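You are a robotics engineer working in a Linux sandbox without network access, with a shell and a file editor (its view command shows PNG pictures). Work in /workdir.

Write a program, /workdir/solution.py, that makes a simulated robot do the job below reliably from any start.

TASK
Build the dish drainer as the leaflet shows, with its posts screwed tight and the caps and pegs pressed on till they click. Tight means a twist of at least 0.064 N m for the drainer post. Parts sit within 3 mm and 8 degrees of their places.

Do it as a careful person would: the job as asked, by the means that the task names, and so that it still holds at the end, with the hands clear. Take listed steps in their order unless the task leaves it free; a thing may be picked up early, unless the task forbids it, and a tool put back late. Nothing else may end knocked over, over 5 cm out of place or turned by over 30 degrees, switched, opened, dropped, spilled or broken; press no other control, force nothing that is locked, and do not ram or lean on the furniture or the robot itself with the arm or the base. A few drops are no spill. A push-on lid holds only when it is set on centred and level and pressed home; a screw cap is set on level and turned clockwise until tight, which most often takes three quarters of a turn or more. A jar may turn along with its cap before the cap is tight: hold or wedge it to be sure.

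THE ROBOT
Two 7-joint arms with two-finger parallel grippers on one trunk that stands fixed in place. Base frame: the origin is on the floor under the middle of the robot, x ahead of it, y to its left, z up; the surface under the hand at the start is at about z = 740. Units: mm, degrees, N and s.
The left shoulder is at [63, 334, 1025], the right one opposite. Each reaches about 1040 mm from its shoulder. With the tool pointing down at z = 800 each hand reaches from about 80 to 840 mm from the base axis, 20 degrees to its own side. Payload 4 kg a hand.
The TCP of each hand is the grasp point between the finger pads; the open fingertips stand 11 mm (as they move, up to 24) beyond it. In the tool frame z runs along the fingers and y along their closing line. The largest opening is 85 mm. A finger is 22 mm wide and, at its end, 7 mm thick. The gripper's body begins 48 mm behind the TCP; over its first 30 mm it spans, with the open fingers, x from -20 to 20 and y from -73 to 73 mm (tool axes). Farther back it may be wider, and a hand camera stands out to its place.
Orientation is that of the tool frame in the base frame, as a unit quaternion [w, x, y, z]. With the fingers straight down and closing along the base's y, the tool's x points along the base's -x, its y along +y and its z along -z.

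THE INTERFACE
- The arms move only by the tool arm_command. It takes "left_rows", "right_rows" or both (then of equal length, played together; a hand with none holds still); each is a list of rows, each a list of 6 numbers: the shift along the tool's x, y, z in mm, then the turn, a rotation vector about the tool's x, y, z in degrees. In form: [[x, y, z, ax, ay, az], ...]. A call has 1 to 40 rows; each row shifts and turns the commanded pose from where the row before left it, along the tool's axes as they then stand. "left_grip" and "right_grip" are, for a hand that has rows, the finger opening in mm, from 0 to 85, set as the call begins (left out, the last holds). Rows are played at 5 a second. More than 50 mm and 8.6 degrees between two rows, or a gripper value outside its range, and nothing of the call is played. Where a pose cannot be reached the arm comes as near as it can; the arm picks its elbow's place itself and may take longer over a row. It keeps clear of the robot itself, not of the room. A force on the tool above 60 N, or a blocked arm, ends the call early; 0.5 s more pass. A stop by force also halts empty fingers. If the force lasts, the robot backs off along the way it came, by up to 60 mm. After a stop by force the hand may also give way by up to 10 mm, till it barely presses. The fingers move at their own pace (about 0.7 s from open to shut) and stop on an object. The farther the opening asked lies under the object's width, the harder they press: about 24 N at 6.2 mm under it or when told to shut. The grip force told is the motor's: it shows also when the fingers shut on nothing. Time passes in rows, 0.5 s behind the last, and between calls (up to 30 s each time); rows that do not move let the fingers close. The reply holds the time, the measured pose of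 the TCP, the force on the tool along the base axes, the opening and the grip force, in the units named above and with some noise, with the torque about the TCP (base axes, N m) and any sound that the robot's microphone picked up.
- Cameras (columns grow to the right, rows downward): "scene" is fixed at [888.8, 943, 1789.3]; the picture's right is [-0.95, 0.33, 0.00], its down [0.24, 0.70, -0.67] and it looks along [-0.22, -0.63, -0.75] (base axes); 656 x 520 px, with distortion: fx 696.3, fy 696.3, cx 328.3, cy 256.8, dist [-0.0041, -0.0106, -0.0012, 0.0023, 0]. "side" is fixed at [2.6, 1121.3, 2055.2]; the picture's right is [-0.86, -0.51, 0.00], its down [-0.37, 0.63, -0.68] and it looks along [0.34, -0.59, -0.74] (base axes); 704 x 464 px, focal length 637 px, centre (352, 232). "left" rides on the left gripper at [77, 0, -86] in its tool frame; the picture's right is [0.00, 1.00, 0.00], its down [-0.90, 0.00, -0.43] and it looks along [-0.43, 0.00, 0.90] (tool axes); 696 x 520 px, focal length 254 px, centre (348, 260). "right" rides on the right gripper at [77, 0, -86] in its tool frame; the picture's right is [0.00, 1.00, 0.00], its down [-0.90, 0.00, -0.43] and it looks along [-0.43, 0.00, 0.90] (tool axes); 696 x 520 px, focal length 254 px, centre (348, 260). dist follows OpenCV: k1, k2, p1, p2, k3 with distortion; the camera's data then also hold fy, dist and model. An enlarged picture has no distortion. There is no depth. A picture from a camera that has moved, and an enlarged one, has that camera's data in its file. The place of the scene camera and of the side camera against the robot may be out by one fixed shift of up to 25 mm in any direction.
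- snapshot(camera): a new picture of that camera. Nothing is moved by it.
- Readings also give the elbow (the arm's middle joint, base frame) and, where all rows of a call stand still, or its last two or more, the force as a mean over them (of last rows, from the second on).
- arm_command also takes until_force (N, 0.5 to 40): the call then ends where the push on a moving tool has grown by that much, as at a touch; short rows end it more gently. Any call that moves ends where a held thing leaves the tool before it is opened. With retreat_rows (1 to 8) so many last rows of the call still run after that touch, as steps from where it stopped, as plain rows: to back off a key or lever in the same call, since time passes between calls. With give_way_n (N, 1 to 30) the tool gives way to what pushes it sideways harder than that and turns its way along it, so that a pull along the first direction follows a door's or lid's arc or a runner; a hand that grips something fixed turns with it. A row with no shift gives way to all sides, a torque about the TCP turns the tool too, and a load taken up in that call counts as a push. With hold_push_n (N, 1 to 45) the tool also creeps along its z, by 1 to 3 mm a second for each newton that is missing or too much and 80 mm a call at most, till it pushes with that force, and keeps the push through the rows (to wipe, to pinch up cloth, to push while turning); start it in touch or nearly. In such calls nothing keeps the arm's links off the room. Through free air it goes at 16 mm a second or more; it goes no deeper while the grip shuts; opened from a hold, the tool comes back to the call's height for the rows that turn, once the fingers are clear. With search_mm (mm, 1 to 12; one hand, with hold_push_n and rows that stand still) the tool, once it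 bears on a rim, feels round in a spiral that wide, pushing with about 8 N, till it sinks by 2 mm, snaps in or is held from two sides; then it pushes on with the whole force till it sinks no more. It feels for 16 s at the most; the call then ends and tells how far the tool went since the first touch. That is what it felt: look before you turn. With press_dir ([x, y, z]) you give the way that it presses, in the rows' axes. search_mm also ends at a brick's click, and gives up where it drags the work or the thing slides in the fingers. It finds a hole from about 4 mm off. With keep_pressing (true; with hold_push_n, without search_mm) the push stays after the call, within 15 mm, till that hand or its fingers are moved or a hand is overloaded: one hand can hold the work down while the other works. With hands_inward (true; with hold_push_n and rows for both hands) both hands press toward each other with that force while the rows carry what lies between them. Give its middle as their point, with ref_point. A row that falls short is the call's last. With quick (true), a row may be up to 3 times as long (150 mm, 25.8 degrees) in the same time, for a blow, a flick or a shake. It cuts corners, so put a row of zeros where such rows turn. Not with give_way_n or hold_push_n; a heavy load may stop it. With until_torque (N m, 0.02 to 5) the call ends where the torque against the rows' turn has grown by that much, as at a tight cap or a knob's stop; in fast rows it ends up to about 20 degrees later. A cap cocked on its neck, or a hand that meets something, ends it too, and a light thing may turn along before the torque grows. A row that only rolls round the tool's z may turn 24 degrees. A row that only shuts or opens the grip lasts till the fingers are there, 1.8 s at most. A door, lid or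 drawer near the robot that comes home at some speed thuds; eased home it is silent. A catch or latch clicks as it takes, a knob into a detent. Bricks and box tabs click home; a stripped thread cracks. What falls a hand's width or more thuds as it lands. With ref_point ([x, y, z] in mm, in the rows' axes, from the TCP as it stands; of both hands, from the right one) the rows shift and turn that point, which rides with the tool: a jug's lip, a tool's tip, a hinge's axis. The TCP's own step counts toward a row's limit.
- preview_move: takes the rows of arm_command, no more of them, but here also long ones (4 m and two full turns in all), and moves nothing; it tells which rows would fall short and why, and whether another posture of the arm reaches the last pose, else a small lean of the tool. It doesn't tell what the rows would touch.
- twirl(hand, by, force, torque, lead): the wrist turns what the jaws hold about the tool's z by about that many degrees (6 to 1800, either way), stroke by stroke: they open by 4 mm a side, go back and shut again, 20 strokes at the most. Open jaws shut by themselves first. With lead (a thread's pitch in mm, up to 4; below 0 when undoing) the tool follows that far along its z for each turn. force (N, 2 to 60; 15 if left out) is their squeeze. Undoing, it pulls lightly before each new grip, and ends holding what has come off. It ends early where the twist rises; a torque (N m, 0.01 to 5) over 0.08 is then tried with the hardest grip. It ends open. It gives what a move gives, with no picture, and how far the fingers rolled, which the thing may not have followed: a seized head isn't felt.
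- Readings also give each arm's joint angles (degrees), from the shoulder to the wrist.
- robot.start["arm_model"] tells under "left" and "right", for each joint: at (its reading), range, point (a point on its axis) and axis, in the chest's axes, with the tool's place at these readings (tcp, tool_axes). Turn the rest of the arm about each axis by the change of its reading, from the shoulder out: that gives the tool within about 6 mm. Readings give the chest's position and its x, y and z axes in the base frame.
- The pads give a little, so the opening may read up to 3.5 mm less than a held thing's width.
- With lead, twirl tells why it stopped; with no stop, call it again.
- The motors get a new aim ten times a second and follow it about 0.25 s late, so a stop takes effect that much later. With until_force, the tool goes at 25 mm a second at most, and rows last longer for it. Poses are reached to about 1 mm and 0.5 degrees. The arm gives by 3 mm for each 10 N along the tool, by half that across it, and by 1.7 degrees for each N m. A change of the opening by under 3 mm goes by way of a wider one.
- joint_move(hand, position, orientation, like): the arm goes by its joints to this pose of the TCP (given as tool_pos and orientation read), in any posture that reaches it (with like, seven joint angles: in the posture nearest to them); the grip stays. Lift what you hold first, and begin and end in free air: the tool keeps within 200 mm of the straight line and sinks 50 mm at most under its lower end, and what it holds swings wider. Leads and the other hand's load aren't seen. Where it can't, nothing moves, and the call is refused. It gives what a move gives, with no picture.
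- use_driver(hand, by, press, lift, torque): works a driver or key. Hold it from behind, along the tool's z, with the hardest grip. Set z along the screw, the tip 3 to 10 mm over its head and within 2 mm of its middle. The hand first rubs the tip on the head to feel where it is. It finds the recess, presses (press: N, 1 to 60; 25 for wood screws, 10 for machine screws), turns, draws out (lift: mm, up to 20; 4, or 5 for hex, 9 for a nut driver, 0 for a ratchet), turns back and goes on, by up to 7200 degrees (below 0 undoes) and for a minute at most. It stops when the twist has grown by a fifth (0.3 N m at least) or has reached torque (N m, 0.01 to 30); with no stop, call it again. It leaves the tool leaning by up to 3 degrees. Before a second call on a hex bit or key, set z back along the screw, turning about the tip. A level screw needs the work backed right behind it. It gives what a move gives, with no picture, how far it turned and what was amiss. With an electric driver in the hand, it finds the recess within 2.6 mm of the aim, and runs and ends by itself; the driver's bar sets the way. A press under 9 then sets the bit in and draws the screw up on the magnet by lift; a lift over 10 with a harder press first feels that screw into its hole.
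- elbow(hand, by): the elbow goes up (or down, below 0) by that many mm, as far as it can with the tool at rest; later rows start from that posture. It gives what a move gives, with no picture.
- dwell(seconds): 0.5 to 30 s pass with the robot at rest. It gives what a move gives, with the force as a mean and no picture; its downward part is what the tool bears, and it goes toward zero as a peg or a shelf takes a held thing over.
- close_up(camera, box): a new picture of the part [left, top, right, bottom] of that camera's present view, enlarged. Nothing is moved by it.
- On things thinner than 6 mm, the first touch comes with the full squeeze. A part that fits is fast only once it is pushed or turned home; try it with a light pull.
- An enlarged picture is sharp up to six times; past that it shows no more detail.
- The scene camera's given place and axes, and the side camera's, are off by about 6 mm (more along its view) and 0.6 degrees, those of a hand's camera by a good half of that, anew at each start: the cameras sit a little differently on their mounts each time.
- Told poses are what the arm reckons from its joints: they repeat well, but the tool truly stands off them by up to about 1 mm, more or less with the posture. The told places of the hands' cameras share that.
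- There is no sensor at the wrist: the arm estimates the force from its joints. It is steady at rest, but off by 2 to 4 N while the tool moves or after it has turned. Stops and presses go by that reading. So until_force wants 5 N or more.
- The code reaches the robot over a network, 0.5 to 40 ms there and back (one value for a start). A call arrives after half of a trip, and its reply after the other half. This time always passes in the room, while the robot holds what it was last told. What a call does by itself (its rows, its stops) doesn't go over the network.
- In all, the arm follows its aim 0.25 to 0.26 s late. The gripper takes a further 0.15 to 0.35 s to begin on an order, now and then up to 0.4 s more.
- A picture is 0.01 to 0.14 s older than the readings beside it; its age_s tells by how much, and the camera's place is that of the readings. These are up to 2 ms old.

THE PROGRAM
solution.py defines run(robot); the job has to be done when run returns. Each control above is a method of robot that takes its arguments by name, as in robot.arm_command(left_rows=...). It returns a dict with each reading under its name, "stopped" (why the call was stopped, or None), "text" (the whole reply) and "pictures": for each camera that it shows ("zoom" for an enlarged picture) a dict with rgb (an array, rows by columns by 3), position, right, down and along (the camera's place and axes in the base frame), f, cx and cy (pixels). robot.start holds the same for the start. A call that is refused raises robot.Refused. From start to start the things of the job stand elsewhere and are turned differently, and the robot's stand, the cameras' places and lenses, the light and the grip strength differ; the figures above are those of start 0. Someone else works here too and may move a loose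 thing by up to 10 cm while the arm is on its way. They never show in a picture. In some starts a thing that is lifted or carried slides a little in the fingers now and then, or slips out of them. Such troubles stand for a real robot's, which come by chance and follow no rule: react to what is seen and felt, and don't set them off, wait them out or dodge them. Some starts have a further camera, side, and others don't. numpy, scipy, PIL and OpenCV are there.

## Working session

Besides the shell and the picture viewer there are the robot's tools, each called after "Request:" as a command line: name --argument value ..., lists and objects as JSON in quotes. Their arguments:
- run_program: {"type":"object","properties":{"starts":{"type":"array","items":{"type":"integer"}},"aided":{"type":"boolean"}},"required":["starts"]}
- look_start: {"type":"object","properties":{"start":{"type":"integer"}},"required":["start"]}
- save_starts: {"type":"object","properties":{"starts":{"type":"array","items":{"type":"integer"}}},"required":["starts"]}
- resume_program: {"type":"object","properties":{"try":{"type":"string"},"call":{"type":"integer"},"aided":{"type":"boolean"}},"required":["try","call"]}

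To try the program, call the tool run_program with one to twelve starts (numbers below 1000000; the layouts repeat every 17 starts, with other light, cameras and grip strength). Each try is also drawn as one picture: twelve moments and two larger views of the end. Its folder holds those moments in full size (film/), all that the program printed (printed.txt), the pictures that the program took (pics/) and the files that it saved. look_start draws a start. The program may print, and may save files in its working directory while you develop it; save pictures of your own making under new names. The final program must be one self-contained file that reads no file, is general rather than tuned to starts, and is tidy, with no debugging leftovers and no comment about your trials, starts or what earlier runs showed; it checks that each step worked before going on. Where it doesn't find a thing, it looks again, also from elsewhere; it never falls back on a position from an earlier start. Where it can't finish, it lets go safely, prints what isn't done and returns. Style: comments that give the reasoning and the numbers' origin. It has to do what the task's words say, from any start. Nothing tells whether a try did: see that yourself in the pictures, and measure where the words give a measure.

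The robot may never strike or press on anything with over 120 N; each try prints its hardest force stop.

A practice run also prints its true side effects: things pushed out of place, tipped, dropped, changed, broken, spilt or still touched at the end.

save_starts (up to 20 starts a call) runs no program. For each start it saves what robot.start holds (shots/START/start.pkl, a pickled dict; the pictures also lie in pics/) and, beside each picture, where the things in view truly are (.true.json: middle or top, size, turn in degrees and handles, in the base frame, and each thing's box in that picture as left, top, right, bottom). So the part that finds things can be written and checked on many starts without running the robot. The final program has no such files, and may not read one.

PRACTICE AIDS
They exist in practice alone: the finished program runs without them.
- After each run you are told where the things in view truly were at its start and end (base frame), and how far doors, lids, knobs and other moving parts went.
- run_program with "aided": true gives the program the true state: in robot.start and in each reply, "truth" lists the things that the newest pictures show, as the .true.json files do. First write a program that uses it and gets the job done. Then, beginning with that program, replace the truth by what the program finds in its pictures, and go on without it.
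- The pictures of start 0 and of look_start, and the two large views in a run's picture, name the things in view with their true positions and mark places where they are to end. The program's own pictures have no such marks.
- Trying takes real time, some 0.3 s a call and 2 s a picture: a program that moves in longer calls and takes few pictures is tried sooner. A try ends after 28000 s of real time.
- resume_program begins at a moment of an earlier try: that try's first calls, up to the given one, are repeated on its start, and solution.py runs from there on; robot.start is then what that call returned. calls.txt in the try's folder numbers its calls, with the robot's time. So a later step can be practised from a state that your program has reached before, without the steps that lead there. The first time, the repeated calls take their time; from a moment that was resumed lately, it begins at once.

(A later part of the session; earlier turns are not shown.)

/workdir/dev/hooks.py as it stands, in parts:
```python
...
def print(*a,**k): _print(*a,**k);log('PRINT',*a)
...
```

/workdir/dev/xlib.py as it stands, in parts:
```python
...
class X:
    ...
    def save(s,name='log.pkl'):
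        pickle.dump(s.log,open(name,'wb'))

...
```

```bash
cd /workdir; cat src/f_job.py
```

```text
# ---------------------------------------------------------------------------- the job

# seats:   poses on the base
# entry:   how far above its seat a part first meets the drainer
# caught:  a part that stops higher than this bears on a rim, and has to feel its way. The cup
#          can catch until it is nearly home. A post finds its pointed stud by itself.
# entered: a part that is lower than this has found its holes or pins
# force:   what pushes it home; it is less than makes it slide in the fingers
Step = namedtuple("Step", "shape seats entry caught entered force")
STEPS = (
    Step(HOOP, [pose((x, 0, 12)) @ spin(90) for x, _, _ in HOLES[::2]], 15.3, 11, 11, 12),
    Step(POST, [pose((x, y, 18)) for x, y, _ in STUDS], 8.5, np.inf, 7.5, 8),
    Step(SHELF, [SHELF_SEAT], 18, 12, 12, 5),
    Step(CAP, [SHELF_SEAT @ pose((x, y, 4)) for x in (49, -49) for y in (-88, 88)], 14, 10, 10, 20),
    Step(PEG, [SHELF_SEAT @ pose((0, y, 4)) for y in (-63, 63)], 10, 6.5, 6.5, 20),
    Step(CUP, [CUP_SEAT], 62, 7, 50, 5),
)
CLICKING = (CAP, PEG)
# A third over the 0.064 N m asked for; above 0.08, twirl also tries it with its hardest grip.
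TIGHT = 0.085
# The stud's thread has a pitch of 1 mm and takes three turns. Strokes give it half a turn more,
# or a whole one where twirl cannot finish the work.
PITCH, WINDING, CRANKING = 1, 1250, 1500
TRIES = 6


def stable_rests(shape):
    """A hoop has to lie, as it can't stand on its own; nothing is ever set upside down."""
    return shape.rests[1:] if shape is HOOP else shape.rests[:2]


class Job:
    """Takes the parts to their seats."""

    def __init__(self, robot):
        self.arms = Arms(robot)
        self.bench = Bench(self.arms)
        self.hand, self.part = HANDS[0], None       # the hand and the part in work
        self.held = self.width = None               # its pose in the tool frame, and its width
        self.clicks = 0                             # the count of clicks before it went on
        self.seats = {}                             # for each shape, in the order of filling

    @property
    def tool(self):
        return self.arms.tool(self.hand)

    @property
    def clicked(self):
        return self.arms.clicks > self.clicks

    def miss(self, seat, T):
        """How far a part at this pose is from its seat: sideways, upward, and in its lean."""
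        offset = inverse(self.bench.base @ seat) @ T
        return norm(offset[:2, 3]), offset[2, 3], lean_of(offset)

    def sits(self, seat, T, height=4):
        """Whether a part is in its seat. The seat allows it less play than this, and a part
        that has missed it stands on a rim, 8 mm or more too high. The cup bears on its collar."""
        bearing = pose((0, 0, 61 if self.part.shape is CUP else 0))
        aside, above, lean = self.miss(seat @ bearing, T @ bearing)
        return aside < 4 and above < height and lean < 7

    # -- choosing

    def prepare(self):
        """Surveys the table, and settles from which end each row of seats is filled."""
        self.bench.survey()
        for step in STEPS:
            self.seats[step.shape] = max(step.seats, step.seats[::-1],
                                         key=functools.partial(self.ease, step))

    def ease(self, step, seats):
        """Rates an order of seats. Starting far from the parts, little is carried over what is
        fitted. But a fallen hoop can only be brought by a slanted hand, from the side of the
        empty holes, so for hoops the choice of grips at the last seat counts."""
        bench, goals = self.bench, self.bench.base @ np.array(seats)
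        if step.shape is not HOOP:
            return sum(norm(goals[0, :3, 3] - part.centre) for part in bench.parts(step.shape))
        terrain = Terrain(bench.ground, bench.things() + [(HOOP, goal) for goal in goals[:-1]])
        slanted = np.array([each.tool for each in GRIPS[HOOP][0][len(SLANTS):]])
        tools = combined(goals[-1] @ spin(EITHER_WAY), slanted)
        return np.isfinite([place_costs(hand, tools, 6, terrain, step.entry)
                            for hand in HANDS]).sum()

    def choose(self, shape, goal):
        """Picks the next part and has a fresh look at it: one that is at the goal already or in
        the way on the drainer, else one that has given no trouble, stands upright and is near."""
        def trouble(part):
            distance = norm(part.pose[:3, 3] - goal[:3, 3])
            in_the_way = bench.is_on_tray(part, 10)
            return distance > 30, part.tries - 2 * in_the_way, lean_of(part.pose) > 10, distance

        bench, parts = self.bench, self.bench.parts(shape)
        self.part = (bench.locate(min(parts, key=trouble)) if parts
                     else bench.seek(shape, bench.look_round()))
        if self.part is None:
            raise Setback(f"no {shape.name} was found")
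        self.part.tries += 1

    def free_places(self, rests, hands):
        """Poses for the part on the bare table or tray, with room all round and in good reach of
        each of these hands in turn; those between the arms come first."""
        shape, heights = self.part.shape, self.bench.terrain(self.part).heights
        level = sum(distance_to(np.abs(heights - z) > 1.5) for z in (TABLE, TRAY_FLOOR))
        room = np.minimum(level, distance_to(self.bench.traps(self.part)) - 15) - shape.radius
        spots = CORNER + CELL * np.moveaxis(np.indices(GRID), 0, -1)
        costs = np.where(room > 4, norm(spots - MIDDLE) - 4 * np.minimum(room, 55), np.inf)
        places = []
        for hand in hands * 6:
            own = np.where(np.abs(norm(spots - SHOULDER[hand][:2]) - 490) < 190, costs, np.inf)
            if np.isfinite(own.min()):
                spot = spots.reshape(-1, 2)[own.argmin()]
                costs[around(spot, 100) > 0] = np.inf
                ground = pose((*spot, heights[cell_of(spot)]))
                places += [ground @ spin(yaw) @ pose(shape.centre(rest) * (-1, -1, 0)) @ rest
                           for rest, period in rests for yaw in range(0, max(period, 1), 45)]
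        return places

    def plan(self, goal, entry):
        """A move to the goal, else to a place from which there is one, else just out, else None."""
        part, shape, terrain = self.part, self.part.shape, self.bench.terrain(self.part)
        tools = {hand: self.arms.tool(hand) for hand in HANDS}
        first, again = itertools.tee(grasps(shape, part.pose, terrain, part.failed))
        move = plan_move(shape, first, goal, terrain, tools, entry)
        if move:
            return move
        options = list(again)
        for place in self.free_places(stable_rests(shape), HANDS):
            move = plan_move(shape, options, place, terrain, tools, 0)
            onward = grasps(shape, place, terrain)
            if move and plan_move(shape, onward, goal, terrain, tools, entry):
                return move
        return plan_rescue(shape, part.pose, terrain, part.failed)

    def plan_pull(self):
        """A pull on the drainer that gives the part more room, or None."""
        bench, part = self.bench, self.part
        others = [(each.shape, each.pose) for each in bench.loose if each is not part]
        terrain = Terrain(bench.ground, others + [(LEAFLET, bench.leaflet)])
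        cores = moved(part.pose, part.shape.cores)
        return best_pull(bench.base, cores, terrain, bench.terrain(), bench.table)

    def plan_push(self):
        """A push that gives the part more room, or None. A part in its rack must not be pushed."""
        bench, part = self.bench, self.part
        if part.shape in (HOOP, POST) and lean_of(part.pose) < 15:
            return None
        return best_push(part.shape, part.pose, bench.terrain(part), bench.terrain(), bench.table)

    # -- taking and carrying

    def take(self, move):
        arms, bench, part, shape = self.arms, self.bench, self.part, self.part.shape
        self.hand = hand = move.hand
        held, opening = inverse(move.pick) @ part.pose, min(move.grip.width + move.gap, 85)
        tips = moved(move.pick, gripper_points(round(opening))[0])[:, 2].min()
        rise = moved(part.pose, shape.vertices)[:, 2].max() + 15 - tips
        part.failed.append(move)
        bench.move(hand, raised(move.pick, rise), opening)

        # A last look, in case the part has been moved while the hand was on its way.
        view = arms.look(hand, moved(part.pose, shape.vertices))
        found = bench.refit(part, [view], (1.5, 1.5, 0.3, 0.3, 0.3, 1))
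        if found.seen > 10:
            if found.agreement < 0.45 or norm(shape.centre(found.pose) - part.centre) > 5:
                raise Setback(f"the {shape.name} is not where it was")
            part.pose = found.pose
        pick = part.pose @ inverse(held)
        arms.settle(hand, raised(pick, rise), 1)
        arms.lower(hand, rise, SLOW)
        if self.tool[2, 3] - pick[2, 3] > 4:
            raise Setback(f"the fingers met something above the {shape.name}")

        # The fingers centre the part along their closing line, and only along that.
        self.held, self.width = inverse(self.tool) @ part.pose, move.grip.width
        self.held[1, 3] -= (inverse(self.tool) @ pick)[1, 3]
        bench.busy = hand
        arms.set_fingers(hand, 0)
        self.check_hold()
        part.failed.pop()
        # The rack's holes are 15 mm deep; the part is drawn out slowly so that it doesn't jam.
        arms.follow(hand, [raised(self.tool, 24)], SLOW)
        self.check_hold()

    def slide(self, hand, first, shift, opening, force):
        """Lowers the fingers to the pose `first`, shuts them, and makes this shift along the table
        unless it takes more than the force. Returns the shift that was made."""
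        arms, self.hand = self.arms, hand
        self.bench.move(hand, raised(first, 40), opening)
        arms.settle(hand, raised(first, 30), 1)
        arms.lower(hand, 30, SLOW)
        if self.tool[2, 3] - first[2, 3] > 5:
            raise Setback(f"the fingers met something beside the {self.part.shape.name}")
        arms.set_fingers(hand, 0)
        first = self.tool
        arms.play(hand, rows_through(np.array([first, shift @ first]), SLOW), until_force=force)
        shift = pose(self.tool[:3, 3] - first[:3, 3])
        arms.set_fingers(hand, opening)
        arms.rise(hand, 45)
        return shift

    def make_room(self):
        """Draws the drainer away from the part, or else pushes the part; tells whether it did."""
        bench, part = self.bench, self.part
        pull = self.plan_pull()
        push = None if pull else self.plan_push()
        if pull:
            bench.strayed = True
            bench.base = self.slide(*pull, RIM_OPENING, 20) @ bench.base
            bench.seek_drainer()
        elif push:
            part.pose = self.slide(*push, 0, TOUCH) @ part.pose
        else:
            return False
        part.failed = []
        return True

    def check_hold(self):
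        """The pads give by up to 3.5 mm; empty fingers read under 0.8 mm."""
        self.part.pose = self.tool @ self.held
        if not max(self.width - 4.5, 0.8) < self.arms.opening(self.hand) < self.width + 3:
            raise Setback(f"the {self.part.shape.name} is not in the fingers")

    def carry(self, goals, entry, height):
        """Brings the held part to this height over the nearest goal that it can be set on."""
        bench, part = self.bench, self.part
        place = plan_place(self.hand, self.tool, part.shape, self.held, self.width, goals,
                           bench.terrain(part), entry) if goals else None
        if place is None:
            raise Setback(f"held like this, the {part.shape.name} does not get to its place")
        place = raised(place, height)
        distance, angle = apart(self.tool, place)
        if distance > 30 or angle > 20:
            bench.move(self.hand, place, part=part, held=self.held)
        else:
            self.arms.settle(self.hand, place)
        self.check_hold()

    def look_at_held(self):
        """Measures how the part sits in the fingers, and where the drainer is."""
        part, shape = self.part, self.part.shape
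        self.check_hold()
        views, known = self.bench.close_views(self.hand, part), self.bench.screens(part)
        # A cap's outline hardly shows how it is turned; the grasp tells that better.
        turns = np.array([1.5, 2.5, 1]) * (0.3 if shape is CAP else 1)
        close, wide = (2, 0.5, 1.5, *turns), (4, 0.8, 4, *2 * turns)
        found = fit(shape, part.pose, views, close, self.tool, known)

        def improved(guesses, spread, gain):
            best = max((fit(shape, guess, views, spread, self.tool, known) for guess in guesses),
                       key=merit)
            return best if best.agreement > found.agreement + gain else found

        if shape is POST:
            # If it has slid down, its sides fit as well as before. Only its ends tell, and they
            # are an eighth of its outline.
            found = improved(raised(part.pose, (-5, -10, -15)), close, 0.07)
        if found.agreement < 0.75:
            # It may have slid: down, or round the line between the pads.
            pads = self.tool @ pose((0, 0, finger_reach(self.width) - 12))
            guesses = [raised(pads @ pose(turn=(0, swing, 0)) @ inverse(pads) @ part.pose, -drop)
                       for swing in ((0,) if shape is CAP else (0, 12, -12, 30, -30))
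                       for drop in (0, 8, 16)]
            found = improved(guesses, wide, 0.15)
        if found.agreement > 0.45:
            part.pose, self.held = found.pose, inverse(self.tool) @ found.pose

    def let_go(self):
        self.part.pose = self.tool @ self.held
        self.arms.set_fingers(self.hand, self.width + LEAVE_GAP)
        self.bench.busy = None
        self.arms.rise(self.hand, 45)

    def put_down(self, places):
        self.carry(places, 0, 20)
        self.arms.lower(self.hand, 21)
        self.let_go()

    # -- fitting

    def hover(self, step, seat):
        goal = self.bench.base @ seat
        self.carry([goal], step.entry, step.entry + 25)
        self.bench.post_watcher(self.hand, self.part, step.shape.centre(raised(goal, step.entry)))

    def insert(self, step, seat):
        """Lowers the held part into its seat and presses it down."""
        arms, hand = self.arms, self.hand

        def height():
            return self.miss(seat, self.tool @ self.held)[1]

        self.hover(step, seat)
        for _ in range(6):
            self.look_at_held()
            aside, _, lean = self.miss(seat, self.part.pose)
            if aside > 5 or lean > 5:
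                self.hover(step, seat)
                continue
            self.carry([self.bench.base @ seat], step.entry, step.entry + 6)
            self.clicks = arms.clicks
            arms.lower(hand, height() + 1)
            # Feeling round may drag the drainer along, so a plain push is tried first.
            for options in {}, {"search_mm": 4}:
                if height() > step.caught:
                    arms.press(hand, 8, 2, **options)
            if height() < step.entered:
                if not self.clicked:
                    arms.press(hand, step.force, 2)
                # It may have slid in the fingers instead. A click rules that out, and so does
                # the cup's long way down; the other parts are looked at.
                if step.shape in (HOOP, POST, SHELF):
                    self.look_at_held()
                self.check_hold()
                if self.clicked or self.sits(seat, self.part.pose, step.entered):
                    return
            arms.rise(hand, step.entry + 25 - height())
        raise Setback(f"the {step.shape.name} does not enter its seat")

    def bring(self, step, seat):
        """Takes the part to its seat, if need be by way of a place where it is gripped anew."""
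        for _ in range(4):
            goal = self.bench.base @ seat
            move = self.plan(goal, step.entry)
            if (move is None or len(self.part.failed) > 2) and self.make_room():
                pass
            elif move is None:
                raise Setback(f"the fingers can't get at the {step.shape.name}")
            elif move.goal is goal:
                self.take(move)
                self.insert(step, seat)
                self.let_go()
                return
            else:
                self.take(move)
                if move.goal is None:
                    self.set_aside()
                else:
                    self.put_down([move.goal])
            if not self.bench.examine(self.part):
                raise Setback(f"the {step.shape.name} did not stay as it was set down")
        raise Setback(f"the {step.shape.name} still lies awkwardly")

    def press_home(self, shape, seat):
        """Presses a part on its pin with the shut fingertips, harder if it doesn't click."""
        arms, bench, goal = self.arms, self.bench, self.bench.base @ seat
        top, terrain = shape.vertices[:, 2].max(), bench.terrain(self.part)
        for slant, hand in itertools.product(SLANTS, (self.hand, OTHER[self.hand])):
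            touch = inverse(grip((0, 0, top), 0, 0, slant).tool)
            place = plan_place(hand, arms.tool(hand), shape, touch, 0, [goal], terrain, 1)
            if place is not None:
                self.hand = hand
                bench.move(hand, raised(place, 22), 0)
                arms.settle(hand, raised(place, 18))
                arms.lower(hand, 20)
                for force in (30, 45):
                    if not self.clicked:
                        arms.press(hand, force, 2)
                arms.rise(hand, 45)
                arms.set_fingers(hand, 40)
                return
        raise Setback(f"no hand can press on the {shape.name}")

    def wind(self, stroke, angle, squeezed, pace):
        """Turns the post by at least this angle, stroke by stroke. Once it is tight the pads
        slide on it, so the squeeze limits the twist."""
        arms, hand = self.arms, self.hand
        turning = raised(stroke, -np.arange(len(stroke)) * 10 / 360 * PITCH)
        for count in range(int(np.ceil(angle / 10 / (len(stroke) - 1)))):
            if count:
                arms.follow(hand, stroke[::-1], pace, rest=1)
            arms.settle(hand, stroke[0], 1.2)
            try:
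                arms.set_fingers(hand, squeezed)
                if not 9.5 < arms.opening(hand) < 17:
                    raise Setback("the post is not between the fingers")
                arms.follow(hand, self.tool @ inverse(stroke[0]) @ turning, pace)
            finally:
                arms.set_fingers(hand, 14 + LEAVE_GAP)

    def screw(self, seat):
        """Turns the post on its stud clockwise; tells whether the wrist felt it get tight."""
        arms, post = self.arms, self.part
        post.pose = pose((*post.pose[:2, 3], TABLE + seat[2, 3]))
        hand, stroke = plan_stroke(post.pose, self.bench.terrain(post), self.hand)
        if hand is None:
            raise Setback("no hand can turn the post")
        self.hand, upright = hand, lean_of(stroke[0]) > 177
        self.bench.move(hand, raised(stroke[0], 45), 14 + LEAVE_GAP)
        if arms.lower(hand, 42, SLOW):
            raise Setback("the fingers met something above the post")
        self.bench.strayed = True
        if upright:
            # twirl's strokes are short and slow, so it only does the end.
            self.wind(stroke, WINDING, 9, BRISK)
            third = len(stroke) // 3
            arms.follow(hand, stroke[:third:-1], BRISK, rest=1)
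            arms.settle(hand, stroke[third + 1], 1)
            for _ in range(3):
                arms.call("twirl", hand=hand, by=720, force=20, torque=TIGHT, lead=PITCH)
                if "rose to the torque" in arms.now["text"]:
                    break
            else:
                raise Setback("the post does not get tight")
        else:
            self.wind(stroke, CRANKING, 0, STEADY)
        arms.rise(hand, 45)
        return upright

    def confirm(self, seat, height):
        """Checks that the part is in its seat: from where the hands are, else from closer by."""
        bench, part = self.bench, self.part
        views = bench.close_views(self.hand, part)
        part.pose = bench.base @ seat
        found = bench.refit(part, views, (2, 2, 3, 2, 2, 2))
        if not (found.agreement > 0.6 and self.sits(seat, found.pose, height)
                or bench.examine(part) and self.sits(seat, part.pose, height)):
            raise Setback(f"the {part.shape.name} is not home in its seat")

    def install(self, step, number):
        """One try at filling a seat."""
        bench, shape, seat = self.bench, step.shape, self.seats[step.shape][number]
        self.recover()
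        self.choose(shape, bench.base @ seat)
        # After a setback the part may be in its seat already. A post may have been turned and
        # must stay there; a cap or peg that has not clicked is taken off and set on anew.
        seated = self.sits(seat, self.part.pose, step.entered)
        if not seated or shape in CLICKING and not self.clicked:
            self.bring(step, seat)
        if shape in CLICKING:
            if not self.clicked:
                self.press_home(shape, seat)
            if not self.clicked:
                raise Setback(f"the {shape.name} does not click")
        elif shape is POST and not self.screw(seat):
            # With no twist to go by, the height has to tell: a loose post stands 3 mm higher.
            self.confirm(seat, 1.8)
        else:
            self.confirm(seat, 4)
        bench.loose.remove(self.part)
        bench.fitted.append((shape, seat))
        self.part, self.clicks = None, self.arms.clicks

    def check_clicks(self):
        """If a cap or peg was heard to come off later on, all are pressed once more."""
        clicking = [(shape, seat) for shape, seat in self.bench.fitted if shape in CLICKING]
        for shape, seat in clicking:
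            self.clicks = self.arms.clicks
            if self.clicks < len(clicking):
                self.press_home(shape, seat)
        if self.arms.clicks < len(clicking):
            raise Setback("a cap or peg has come loose")

    # -- setbacks

    def set_aside(self):
        """Frees the hand. What it holds is set down as it lies best. Where the fingertips stand
        out too far for that, it is let go just above the table, and at the worst right here."""
        arms, shape = self.arms, self.part.shape
        turns = [rest for rest, _ in stable_rests(shape)] + [self.tool @ self.held]
        for rests in stable_rests(shape), [(shape.set_down(T, 14), 360) for T in turns]:
            with contextlib.suppress(Setback):
                self.check_hold()
                self.put_down(self.free_places(rests, (self.hand,)))
            if not self.bench.busy:
                return
        if arms.opening(self.hand) > 0.8:
            arms.lower(self.hand, self.tool[2, 3] - TABLE, SLOW)
        self.let_go()

    def recover(self):
        """Puts things in order after a setback, and finds out where they are now."""
        if self.bench.busy:
            self.set_aside()
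        if self.bench.strayed:
            self.bench.seek_drainer()
        part, self.part = self.part, None
        if part is not None:
            self.bench.locate(part)

    def persist(self, action):
        """Tries an action anew after each setback; tells whether it was done."""
        for _ in range(TRIES):
            try:
                action()
                return True
            # The other two come from sums on a picture that shows nothing to work on.
            except (Setback, ValueError, cv2.error) as setback:
                print(f"Setback: {setback}.")
        return False

    def withdraw(self):
        """Ends with empty hands, well clear of the work."""
        if self.bench.busy:
            self.set_aside()
        for hand in HANDS:
            self.bench.move(hand, PARKED[hand])

    def build(self):
        """Does the tasks in their order, and returns the names of those that are left."""
        tasks = [("finding the parts", self.prepare)]
        tasks += [(f"{step.shape.name} {number + 1}", functools.partial(self.install, step, number))
                  for step in STEPS for number in range(len(step.seats))]
        tasks += [("making sure of the clicks", self.check_clicks)]
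        while tasks and self.persist(tasks[0][1]):
            tasks.pop(0)
        if not self.persist(self.withdraw):
            tasks.append(("getting the hands clear", self.withdraw))
        return [name for name, _ in tasks]


def run(robot):
    left = Job(robot).build()
    print("Not done: " + ", ".join(left) + "." if left else "The dish drainer is built.")
```

```bash
cd /workdir; ls runs | tail -30; cat src/c_plan.py | head -330
```

```text
025_start1042
025_start52
025_start55
025_start58
025_start61
025_start67
026_start68
026_start69
026_start70
026_start71
026_start72
026_start74
026_start76
026_start77
026_start78
026_start81
026_start83
026_start84
027_start101
027_start85
027_start86
027_start87
027_start88
027_start90
027_start92
027_start93
027_start95
027_start96
027_start97
027_start99


# ---------------------------------------------------------------------------- reach

# From the robot's arm model: shoulders, upper arm, forearm, and from the wrist to the TCP.
SIDE, OTHER = {"left": 1, "right": -1}, {"left": "right", "right": "left"}
SHOULDER = {hand: np.array([60, 330 * SIDE[hand], 1025.0]) for hand in HANDS}
UPPER_ARM, FOREARM, WRIST = 420.8, 314.4, 309.5
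LONGEST = UPPER_ARM + FOREARM - 13
DOWN = pose(turn=(0, 180, 0))
PARKED = {hand: pose((350, 450 * SIDE[hand], 1020)) @ spin(180) @ DOWN for hand in HANDS}
# The spot on the table that both hands reach best.
MIDDLE = np.array([450, 0])
# The hands' middle lines keep this far apart, as each one's camera stands out 100 mm.
ARM_GAP = 215
Posture = namedtuple("Posture", "reach twist bend roll")


def wrist_of(tools):
    return tools[..., :3, 3] - WRIST * tools[..., :3, 2]


def posture(hand, tools):
    """The wrist's distance from the shoulder, and joints 5, 6 and 7, with the elbow up."""
    arm = wrist_of(tools) - SHOULDER[hand]
    reach = norm(arm)
    corner = (FOREARM ** 2 + reach ** 2 - UPPER_ARM ** 2) / (2 * FOREARM * reach)
    slope = np.degrees(np.arccos(arm[..., 2] / reach) + np.arccos(np.clip(corner, -1, 1)))
    forearm = (spin(np.degrees(np.arctan2(arm[..., 1], arm[..., 0])))
               @ pose(turn=np.multiply.outer(slope, (0, 1, 0))))
    M = np.swapaxes(forearm[..., :3, :3], -1, -2) @ tools[..., :3, :3]
    return Posture(reach, np.degrees(np.arctan2(M[..., 1, 2], M[..., 0, 2])),
                   np.degrees(np.arccos(np.clip(M[..., 2, 2], -1, 1))),
                   SIDE[hand] * np.degrees(np.arctan2(-M[..., 2, 1], M[..., 2, 0])))


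def high_elbow(hand, tools):
    """Where the elbow is when it stands as high as it can."""
    arm = wrist_of(tools) - SHOULDER[hand]
    reach = norm(arm)[..., None]
    along = np.minimum((UPPER_ARM ** 2 - FOREARM ** 2 + reach ** 2) / (2 * reach), UPPER_ARM)
    across = UP - arm * arm[..., 2:] / reach ** 2
    return (SHOULDER[hand] + along * arm / reach
            + np.sqrt(UPPER_ARM ** 2 - along ** 2) * across / norm(across)[..., None])


def arm_gap(hand, tools, other_tool):
    """For each pose, the distance between the middle lines of the two arms.

    An upper arm has no camera and swings less than the rest, so it may come 50 mm nearer."""
    def line(side, poses):
        joints = poses[..., :3, 3], wrist_of(poses), high_elbow(side, poses), SHOULDER[side]
        return np.stack([a + (b - a) * t for a, b in zip(joints, joints[1:])
                         for t in (0, 0.25, 0.5, 0.75)], -2)
    gaps = cdist(line(hand, tools).reshape(-1, 3), line(OTHER[hand], other_tool))
    slim = 50 * (np.arange(12) > 8)
    return (gaps.reshape(len(tools), 12, 12) + slim + slim[:, None]).min((1, 2))


def strain(hand, tools, slack=0):
    """A cost for these poses, roughly in seconds.

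    It is infinite where a joint nears its end, where the other arm stands when parked, and
    where the hand lies so flat that the forearm comes down to the things on the table.
    `slack` widens these limits, in mm or degrees."""
    reach, twist, bend, roll = posture(hand, tools)
    tilt = 180 - lean_of(tools)
    excess = np.max([300 - reach, reach - LONGEST, np.abs(twist) - 95, 18 - bend, bend - 112,
                     np.abs(roll) - 160, 150 - wrist_of(tools)[:, 0], tilt - 57,
                     ARM_GAP - arm_gap(hand, tools, PARKED[OTHER[hand]])], 0)
    cost = (np.maximum(reach - 690, 0) / 10 + np.maximum(np.abs(roll) - 90, 0) / 25
            + (tilt / 20) ** 2)
    return np.where(excess < slack, cost, np.inf)


def effort(hand, start, tools):
    """Roughly the seconds that the way from one pose to others takes."""
    return (norm(tools[..., :3, 3] - start[..., :3, 3]) / 300
            + np.abs(posture(hand, tools).roll - posture(hand, start).roll) / 70)


def tilt_and_yaw(tool):
    axis = np.cross(-UP, tool[:3, 2])
    tilt = axis / (norm(axis) + 1e-9) * (180 - lean_of(tool))
    return tilt, yaw_of(pose(turn=-tilt) @ tool @ DOWN)


def way_between(hand, start, goal, roll):
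    """Poses from start to goal, turning the way round that keeps joint 7 in its range.

    The wrist goes in a straight line, so it stays in reach. `roll` is joint 7's reading.
    """
    (tilt, yaw), (end_tilt, end_yaw) = tilt_and_yaw(start), tilt_and_yaw(goal)
    ways = []
    for turn in wrapped(end_yaw - yaw) + np.array([0, 360, -360]):
        steps = max(norm(goal[:3, 3] - start[:3, 3]) / 8, abs(turn) / 3, norm(end_tilt - tilt) / 2)
        t = np.linspace(0, 1, int(steps) + 2)[:, None]
        way = pose(turn=tilt + t * (end_tilt - tilt)) @ spin(yaw + t[:, 0] * turn) @ DOWN
        way[:, :3, 3] = (1 - t) * wrist_of(start) + t * wrist_of(goal) + WRIST * way[:, :3, 2]
        # With the wrist nearly straight, joints 5 and 7 swing fast, but their sum does not.
        _, twists, _, rolls = posture(hand, way)
        rolls = np.unwrap(rolls + SIDE[hand] * twists, period=360) - SIDE[hand] * twists
        last = rolls[-1] + 360 * round((roll - rolls[0]) / 360)
        ways.append((max(abs(last), 170), len(ways), way))
    return min(ways)[2]


# ---------------------------------------------------------------------------- room

def surface_points(pieces, spacing):
    points = []
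    for piece in pieces:
        for corners in piece[ConvexHull(piece).simplices]:
            n = int(norm(corners - np.roll(corners, 1, 0)).max() / spacing * 1.5) + 1
            shares = [(i, j, n - i - j) for i in range(n + 1) for j in range(n + 1 - i)]
            points.append(np.array(shares) / n @ corners)
    points = np.concatenate(pieces + points)
    return points[np.unique(np.rint(points / spacing), axis=0, return_index=True)[1]]


@functools.lru_cache(None)
def gripper_points(opening):
    fingers, body = gripper_pieces(opening)
    return surface_points(fingers, 4), surface_points(body + CAMERA_PIECES, 14)


@functools.lru_cache(None)
def shape_points(shape):
    return surface_points(shape.solids, 5)


def draw_heights(heights, shape, T):
    """Raises the height map to the top of this thing, 1 mm wider all round."""
    for piece, faces in zip(shape.solids, shape.faces):
        world = moved(T, piece)
        (i0, i1), (j0, j1) = cell_of([world.min(0) - CELL, world.max(0) + CELL])
        x, y = np.meshgrid(np.arange(i0, i1 + 1), np.arange(j0, j1 + 1), indexing="ij")
        normals = faces[:, :3] @ T[:3, :3].T
        offsets = faces[:, 3] - normals @ T[:3, 3] - norm(normals[:, :2])
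        upward = np.where(np.abs(normals[:, 2]) < 1e-4, 1e-4, normals[:, 2])
        levels = -((np.dstack([x, y]) * CELL + CORNER) @ normals[:, :2].T + offsets) / upward
        top = np.minimum(levels[..., upward > 0].min(2), world[:, 2].max())
        inside = top >= levels[..., upward < 0].max(2) - 0.5
        patch = heights[i0:i1 + 1, j0:j1 + 1]
        patch[inside] = np.maximum(patch, top)[inside]


class Terrain:
    """How high things stand on the table. All moves near things are vertical, so a pose
    that lies above this map can also be reached from above."""

    def __init__(self, ground, things):
        self.heights = ground.copy()
        for shape, T in things:
            draw_heights(self.heights, shape, T)
        self.maps = {0: self.heights}

    def clearance(self, poses, points, margin=0):
        """How far the points stay above all that stands within the margin of them."""
        if margin not in self.maps:
            self.maps[margin] = widened(self.heights, margin)
        world = moved(poses, points)
        return (world[..., 2] - self.maps[margin][cell_of(world)]).min(-1)

    def hand_clearance(self, tools, opening, margin=0):
        """The same for a hand; its body is known less well than its fingers and gets 8 mm more."""
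        fingers, body = gripper_points(round(opening))
        return np.minimum(self.clearance(tools, fingers, margin),
                          self.clearance(tools, body, margin + 8) - 4)


def detour(hand, way, load, traps):
    """The way, bent so that the load passes over the traps as little as it can.

    The bend is a sum of five waves, found by ever finer random draws."""
    hazard = 0.1 + cv2.GaussianBlur(widened(traps.astype(np.float32), 14), (0, 0), 20 / CELL)
    orders = np.arange(1, 6)
    waves = np.sin(np.pi * np.outer(np.linspace(0, 1, len(way)), orders)) / orders
    track = moved(way, load[np.linspace(0, len(load) - 1, 12).astype(int)])
    best, draw = 0, np.random.default_rng(0).normal(size=(250, 5, 3)) * (1, 1, 0)
    draw[0] = 0
    for spread in (80, 50, 30, 15):
        trials = best + spread * draw
        shifts = waves @ trials
        lengths = norm(np.diff(way[:, :3, 3] + shifts, axis=1))
        risks = hazard[cell_of(track + shifts[:, :, None])].mean(2)[:, 1:]
        tools = (pose(shifts[:, ::5]) @ way[::5]).reshape(-1, 4, 4)
        strained = np.isinf(strain(hand, tools, 3)).reshape(len(trials), -1)
        best = trials[np.argmin((lengths * risks).sum(1) + 100 * strained.sum(1))]
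    return pose(waves @ best) @ way


def flight(hand, way, terrain, opening, load):
    """The way, with the hand 18 mm or more above the terrain. It is drawn inward where it grazes
    a wall, and where the height takes it out of reach.

    An empty hand flies over one hill. A load, given by its points in the tool frame, keeps low
    so as to land softly if it slips, but high enough to fall clear of the fingers."""
    way, planned = way.copy(), way[:, 2, 3].copy()
    for _ in range(12):
        walled = terrain.hand_clearance(way, opening, 18) < -WALL / 2
        if not walled.any():
            break
        way[walled, :2, 3] += 0.02 * (MIDDLE - way[walled, :2, 3])
    for _ in range(3):
        lack = 18 - terrain.hand_clearance(way, opening, 14)
        if load is None:
            z = np.maximum(way[:, 2, 3] + lack, planned)
            z = np.minimum(np.maximum.accumulate(z), np.maximum.accumulate(z[::-1])[::-1])
        else:
            tips = moved(way, [(0, 0, finger_reach(opening))])[:, 0, 2]
            fall = np.clip(moved(way, load)[..., 2].max(1) - tips + 4, 24, 45)
            z = way[:, 2, 3] + np.maximum(lack, fall - terrain.clearance(way, load, 14))
            z[[0, -1]] = np.maximum(z, planned)[[0, -1]]
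            z = grey_closing(maximum_filter1d(z, 5), 9)
        way[:, 2, 3] = z
        arm = wrist_of(way) - SHOULDER[hand]
        level = np.sqrt(np.maximum((LONGEST + 3) ** 2 - arm[:, 2] ** 2, 300 ** 2))
        way[:, :2, 3] -= arm[:, :2] * np.maximum(1 - level / norm(arm[:, :2]), 0)[:, None]
    return way


# ---------------------------------------------------------------------------- grips

Grip = namedtuple("Grip", "tool width cost")
Grasp = namedtuple("Grasp", "least hand grip gap starts costs")
Move = namedtuple("Move", "cost hand grip gap pick goal")
ROUND, EITHER_WAY = np.arange(0, 360, 15.0), np.array([0, 180.0])
SLANTS = (0, 10, -10, 20, -20, 30, -30, 40, -40)
CROSSWISE = (35, -35, 45, -45, 55, -55, 70, -70, 90, -90, 135, -135)


def grip(point, width, depth, slant=0, offset=0, facing=0, cost=0):
    """The tool's pose on a part. The fingertips go `depth` beyond the point, which lies
    `offset` from the pads' middle; the tool slants about its closing line."""
    tool = (pose(point) @ spin(facing) @ pose(turn=(0, slant, 0)) @ DOWN
            @ pose((-offset, 0, depth - finger_reach(width))))
    return Grip(tool, width, cost)


def corner_grips(points, width, depths, offsets=(0, -3, 3, -6, 6), facings=(0,)):
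    """Grips for a part that lies on its side, where only a corner of the pads has room."""
    return [grip(point, width, depth, slant, offset, facing, 8 - depth / 2 + abs(offset) / 4)
            for point in points for depth in depths for slant in CROSSWISE
            for offset in offsets for facing in facings]


def gap_grips(length, depths):
    """Grips from end to end, or aslant of that, which get a short lying part out of a gap."""
    lying = pose((0, 0, length / 2), (0, 90, 0))
    return [Grip(lying @ spin(90 + skew) @ grip((0, 0, 0), length, depth).tool, length,
                 12 - depth / 2 + abs(skew) / 5)
            for depth in depths for skew in (0, 22, -22, 45, -45, 68, -68)]


def corner_drop(slant):
    """How much lower than its middle a slanted fingertip reaches."""
    return 11 * abs(np.sin(np.radians(slant)))


# For each kind: its grips, and the turns about its z that leave it the same.
GRIPS = {
    HOOP: ([grip((0, 0, 78.5), 6, 14, slant) for slant in SLANTS]
           + corner_grips([(45, 0, 52)], 6, (8, 2), (0, -9, 9), (90, -90)), EITHER_WAY),
    POST: ([grip((0, 0, 102), 14, 15, slant) for slant in SLANTS]
           + corner_grips([(0, 0, 80)], 14, (5.5, 2)), ROUND),
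    SHELF: ([grip((62.5, 0, 22), 3, 15.5 - corner_drop(slant), slant, 0, facing)
             for slant in SLANTS[:7] for facing in (90, -90)], EITHER_WAY),
    CAP: ([grip((0, 0, 10), 19, depth - corner_drop(slant), slant, cost=7 - depth)
           for slant in SLANTS for depth in (7, 4)]
          + corner_grips([(0, 0, 10), (0, 0, 13)], 19, (7, 5, 3)) + gap_grips(21.5, (7, 4))
          # Upside down, it is taken by its rim and laid on its side.
          + [grip((0, 0, 7), 19, 3, 135 * side, offset, cost=7)
             for side in (-1, 1) for offset in (-3, 3)], ROUND),
    PEG: ([grip((0, 0, 48), 12, 15, slant) for slant in SLANTS]
          + corner_grips([(0, 0, 38)], 12, (5.5, 2)), ROUND),
    CUP: ([grip((0, 0, 76), 54, 9 - corner_drop(slant) / 2, slant) for slant in SLANTS]
          + [grip((0, 0, 48), 52, 12, slant, cost=4) for slant in CROSSWISE], ROUND),
}


def rod_grips(spots, width, depths, turns=ROUND):
    """For each depth, a stack of grips at any slant round these spots, whose z is a rod's axis."""
    slants = pose(turn=[(0, side * slant, 0) for side in (-1, 1) for slant in range(10, 180, 20)])
    return [Grip(combined(spots, spin(turns), slants, grip((0, 0, 0), width, depth).tool), width,
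                 8 - depth / 2) for depth in depths]


def end_grips(length, skews, leans, depths):
    """Stacks of grips on a lying part, from end to end or askew of that. Beside a wall the hand
    has to lean away, and to take the part with the edges of its pads."""
    lying = pose((0, 0, length / 2), (0, 90, 0))
    tilts = pose(turn=block(leans, range(-24, 25, 12), (0,)))
    offsets = pose([(x, 0, 0) for x in (0, -4, 4, -7, 7)])
    return [Grip(combined(lying @ spin(90 + skew + EITHER_WAY), tilts,
                          grip((0, 0, 0), length, depth).tool @ offsets),
                 length, 10 - depth / 2 + min(skew % 90, -skew % 90) / 10)
            for skew in skews for depth in depths]


def stacked(shape):
    grips, turns = GRIPS[shape]
    return [each._replace(tool=spin(turns) @ each.tool) for each in grips]


# Grips that need only lift a part out from where it has fallen, each a stack of poses.
RESCUE_GRIPS = {
    HOOP: rod_grips(np.r_[pose([(x, 0, z) for x in (-45, 45) for z in range(8, 65, 14)]),
                          pose([(x, 0, 78.5) for x in range(-26, 27, 13)], (0, 90, 0))],
                    6, (10, 5, 2.8, 1.5)),
    POST: rod_grips(pose(on_axis(*range(12, 101, 11))), 14, (12, 6, 3, 1.5)),
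    SHELF: rod_grips(pose(block((-62.5, 62.5), range(-50, 51, 25), (22,)), (90, 0, 0)),
                     3, (12, 7), np.array([90, -90])),
    CAP: (stacked(CAP) + rod_grips(pose(on_axis(10)), 19, (8, 5, 3, 1.5))
          + rod_grips(pose(on_axis(10.8), (0, 90, 0)), 21.5, (7, 4, 2))
          + end_grips(21.5, np.arange(0, 180, 22.5), range(-24, 25, 12), (6, 3))),
    PEG: (rod_grips(pose(on_axis(26, 35, 44, 53, 62)), 12, (12, 6, 3, 1.5))
          + end_grips(70.7, (0,), (0, -4, 4), (6, 3))),
    CUP: stacked(CUP) + rod_grips(pose(on_axis(25, 40, 76)), 53, (14, 7)),
}
# How much wider than the part the fingers open to take it, each with its cost (the narrow gap is
# for where room is short), and to let it go.
TAKE_GAPS, LEAVE_GAP = {20: 0, 8: 3}, 14
# Limits for the slope of the fingers' closing line, as sines: 17, 33 and 55 degrees.
LEVEL, SLOPING, STEEP = 0.3, 0.55, 0.82


def upright_frame(shape, T):
    """For a round part, the same pose with its y axis level: the fingers close along it."""
    if len(GRIPS[shape][1]) == 2:
```

```bash
cd /workdir; ls runs/027_start85 runs/027_start85/film; ls runs/027_start85/pics | tail -8; for s in 85 86 87 88 90 92 93 95 96 97 99 101; do echo "== $s"; cat runs/027_start$s/printed.txt; tail -1 runs/027_start$s/calls.txt | cut -c1-150; done
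```

```text
runs/027_start85:
calls.txt
film
film.png
pics
printed.txt
solution.py

runs/027_start85/film:
00_0s.png
01_43s.png
02_81s.png
03_147s.png
04_211s.png
05_295s.png
06_460s.png
07_632s.png
08_822s.png
09_965s.png
10_1129s.png
11_1267s.png
871_zoom.json
871_zoom.png
880_right.json
880_right.png
881_zoom.json
881_zoom.png
882_zoom.json
882_zoom.png
== 85
Setback: the cap is not where it was.
The dish drainer is built.
829 1266.9 s arm_command
== 86
The dish drainer is built.
769 1146.3 s arm_command
== 87
The dish drainer is built.
774 1160.7 s arm_command
== 88
The dish drainer is built.
780 1148.3 s arm_command
== 90
Setback: the left hand stopped in row 9 (left hand): the held thing left the tool; the commanded pose is now the measured one.
The dish drainer is built.
804 1205.5 s arm_command
== 92
The dish drainer is built.
783 1151.4 s arm_command
== 93
Setback: the right hand stopped in row 3 (right hand): the held thing left the tool; the commanded pose is now the measured one.
Setback: the left hand stopped in row 15 (left hand): the held thing left the tool; the commanded pose is now the measured one.
Setback: the left hand stopped in row 7 (left hand): the held thing left the tool; the commanded pose is now the measured one.
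The dish drainer is built.
903 1301.7 s arm_command
== 95
Setback: the cap is not where it was.
The dish drainer is built.
808 1202.4 s arm_command
== 96
The dish drainer is built.
788 1164.2 s arm_command
== 97
The dish drainer is built.
766 1140.7 s arm_command
== 99
Setback: the left hand stopped in row 18 (left hand): the held thing left the tool; the commanded pose is now the measured one.
Setback: the fingers can't get at the cap.
Setback: the fingers can't get at the cap.
Setback: the fingers can't get at the cap.
Setback: the fingers can't get at the cap.
Setback: the fingers can't get at the cap.
Setback: the fingers can't get at the cap.
Setback: the fingers can't get at the cap.
Setback: the fingers can't get at the cap.
Not done: cap 4, peg 1, peg 2, cup 1, making sure of the clicks.
863 1297.2 s arm_command
== 101
Setback: the cap still lies awkwardly.
Setback: the drainer is not where it was.
The dish drainer is built.
954 1420.3 s arm_command
```

View /workdir/runs/027_start85/film.png

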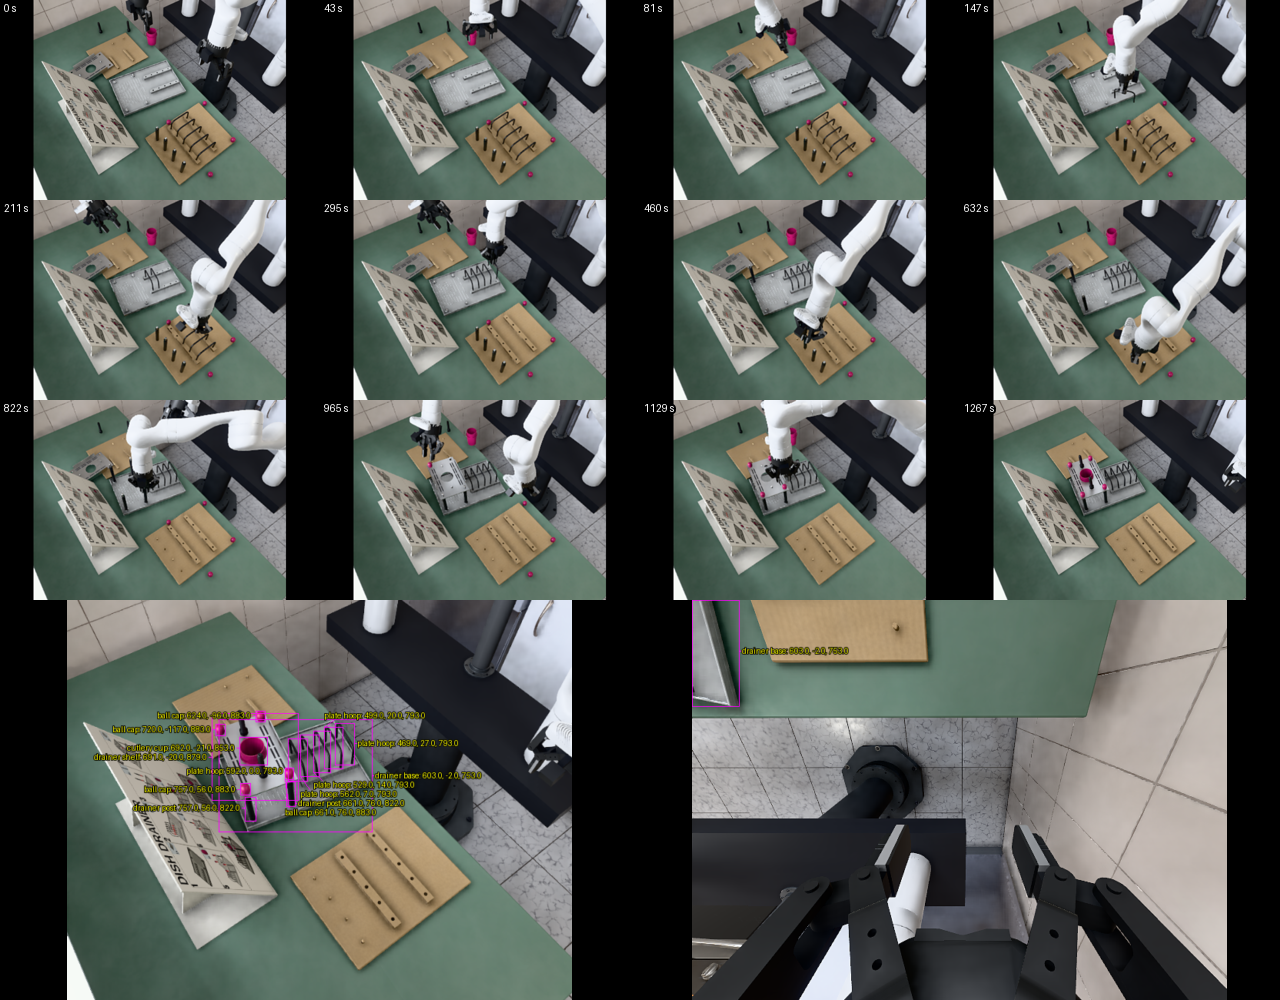

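```bash
cd /workdir; python3 -c "
from PIL import Image
print(Image.open('runs/027_start85/film.png').size, Image.open('runs/027_start85/film/11_1267s.png').size)
for n in ('871_zoom','880_right','881_zoom','882_zoom'): print(n, Image.open('runs/027_start85/pics/%s.png'%n).size)
"; sed -n 1,140p src/a_shapes.py
```

```text
(1280, 1000) (640, 400)
871_zoom (696, 520)
880_right (696, 520)
881_zoom (696, 520)
882_zoom (696, 520)
"""Builds the dish drainer in the leaflet's order: hoops, posts, shelf, caps, pegs, cup.

Every part has a small model of convex pieces. The models are fitted to the edges in the
hand cameras' pictures and drawn into a height map, against which grasps and paths are
checked. Each part is looked at again before the grasp, in the hand, and on its place.
Units are mm, degrees, N and s; a pose is a 4 x 4 matrix in the robot's base frame.
"""
import contextlib
import functools
import itertools
from collections import namedtuple

import cv2
import numpy as np
from scipy.ndimage import grey_closing, maximum_filter1d
from scipy.optimize import least_squares
from scipy.spatial import ConvexHull
from scipy.spatial.distance import cdist
from scipy.spatial.transform import Rotation, Slerp

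UP = np.array([0.0, 0.0, 1.0])
HANDS = ("left", "right")
TABLE = 740.0
BOARD, TRAY_FLOOR, WALL = TABLE + 8, TABLE + 12, 3000
# What a fallen part may lie on: table, board, tray, hoop rack, rail, and the fitted shelf.
LEVELS = TABLE + np.array([0, 8, 12, 22, 27, 132])


# ---------------------------------------------------------------------------- poses

def pose(shift=(0, 0, 0), turn=(0, 0, 0)):
    """The pose (or stack of poses) of a shift and a rotation vector."""
    shift, turn = np.broadcast_arrays(np.asarray(shift, float), np.asarray(turn, float))
    result = np.zeros(shift.shape[:-1] + (4, 4))
    matrices = Rotation.from_rotvec(np.radians(turn).reshape(-1, 3)).as_matrix()
    result[..., :3, :3] = matrices.reshape(shift.shape + (3,))
    result[..., :3, 3] = shift
    result[..., 3, 3] = 1
    return result


def spin(degrees):
    return pose(turn=np.multiply.outer(degrees, UP))


def raised(T, height):
    return pose(np.multiply.outer(height, UP)) @ T


def inverse(T):
    return np.linalg.inv(T)


def moved(T, points):
    """Points (n x 3) carried by a pose, or by each of a stack of poses."""
    return np.asarray(points, float) @ np.swapaxes(T[..., :3, :3], -1, -2) + T[..., None, :3, 3]


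def combined(*stacks):
    """Every product of one pose from each stack."""
    return functools.reduce(lambda A, B: (A[:, None] @ B).reshape(-1, 4, 4), stacks)


def turn_of(T):
    return Rotation.from_matrix(T[..., :3, :3]).as_rotvec(degrees=True)


def lean_of(T):
    """The angle between a pose's z axis and the vertical."""
    return np.degrees(np.arccos(np.clip(T[..., 2, 2], -1, 1)))


def yaw_of(T):
    return np.degrees(np.arctan2(T[..., 1, 0], T[..., 0, 0]))


def levelled(T):
    return pose(T[:3, 3]) @ spin(yaw_of(T))


def norm(v):
    return np.linalg.norm(v, axis=-1)


def wrapped(degrees):
    return (degrees + 180) % 360 - 180


def apart(A, B):
    """The distance and the angle between two poses."""
    return norm(A[..., :3, 3] - B[..., :3, 3]), norm(turn_of(inverse(A) @ B))


def angle_between(a, b):
    return np.degrees(np.arccos(np.clip((a * b).sum(-1) / (norm(a) * norm(b) + 1e-9), -1, 1)))


# ---------------------------------------------------------------------------- models

def block(x, y, z):
    return np.array(list(itertools.product(x, y, z)), float)


def turned(*profile):
    """A convex body of revolution about z, from (radius, height) pairs."""
    a = np.linspace(0, 2 * np.pi, 32, endpoint=False)
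    return np.concatenate([np.c_[r * np.cos(a), r * np.sin(a), 0 * a + z] for r, z in profile])


def wire(path, radius):
    """The pieces of a round wire along a path in the xz plane."""
    pieces = []
    for (x0, z0), (x1, z1) in zip(path, path[1:]):
        along = pose((x0, 0, z0), (0, np.degrees(np.arctan2(x1 - x0, z1 - z0)), 0))
        pieces.append(moved(along, turned((radius, 0), (radius, np.hypot(x1 - x0, z1 - z0)))))
    return pieces


class Shape:
    """A kind of thing. Its origin is the middle of its underside, with z up as assembled.

    solids:  convex pieces that take up room
    marks:   (colour, convex piece) pairs whose outlines show in a picture
    screens: pieces that may hide the marks
    cores:   points that have the thing's colour from every side; gaps: points that lack it
    rests:   (rotation vector, yaw period) of each way in which it can stand or lie on a table
    """

    def __init__(self, name, colour, solids, cores=(), rests=(), marks=None, screens=(), gaps=()):
        self.name, self.colour, self.solids, self.screens = name, colour, solids, screens
        self.marks = [(colour, piece) for piece in solids] if marks is None else marks
        self.cores, self.gaps = np.reshape(cores, (-1, 3)), np.reshape(gaps, (-1, 3))
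        self.vertices = np.concatenate(solids)
        self.middle = (self.vertices.min(0) + self.vertices.max(0)) / 2
        self.radius = norm(self.vertices - self.middle).max()
        self.faces = [np.unique(ConvexHull(piece).equations.round(5), axis=0) for piece in solids]
        self.rests = [(self.set_down(pose(turn=turn), 0), period) for turn, period in rests]

    def set_down(self, T, support):
        return raised(T, support - moved(T, self.vertices)[:, 2].min())
```

```bash
cd /workdir; python3 - <<'E'
from PIL import Image, ImageDraw
import glob
S=[85,86,87,88,90,92,93,95,96,97,99,101]
W,H=500,400
im=Image.new('RGB',(W*4,H*3))
for i,s in enumerate(S):
    f=sorted(glob.glob(f'runs/027_start{s}/film/11_*'))[0]
    a=Image.open(f).convert('RGB').crop((70,0,570,400))
    ImageDraw.Draw(a).text((4,4),str(s),fill=(255,255,0))
    im.paste(a,(W*(i%4),H*(i//4)))
im.save('tmp/ends027.png')
E
```

```text
(no output)
```

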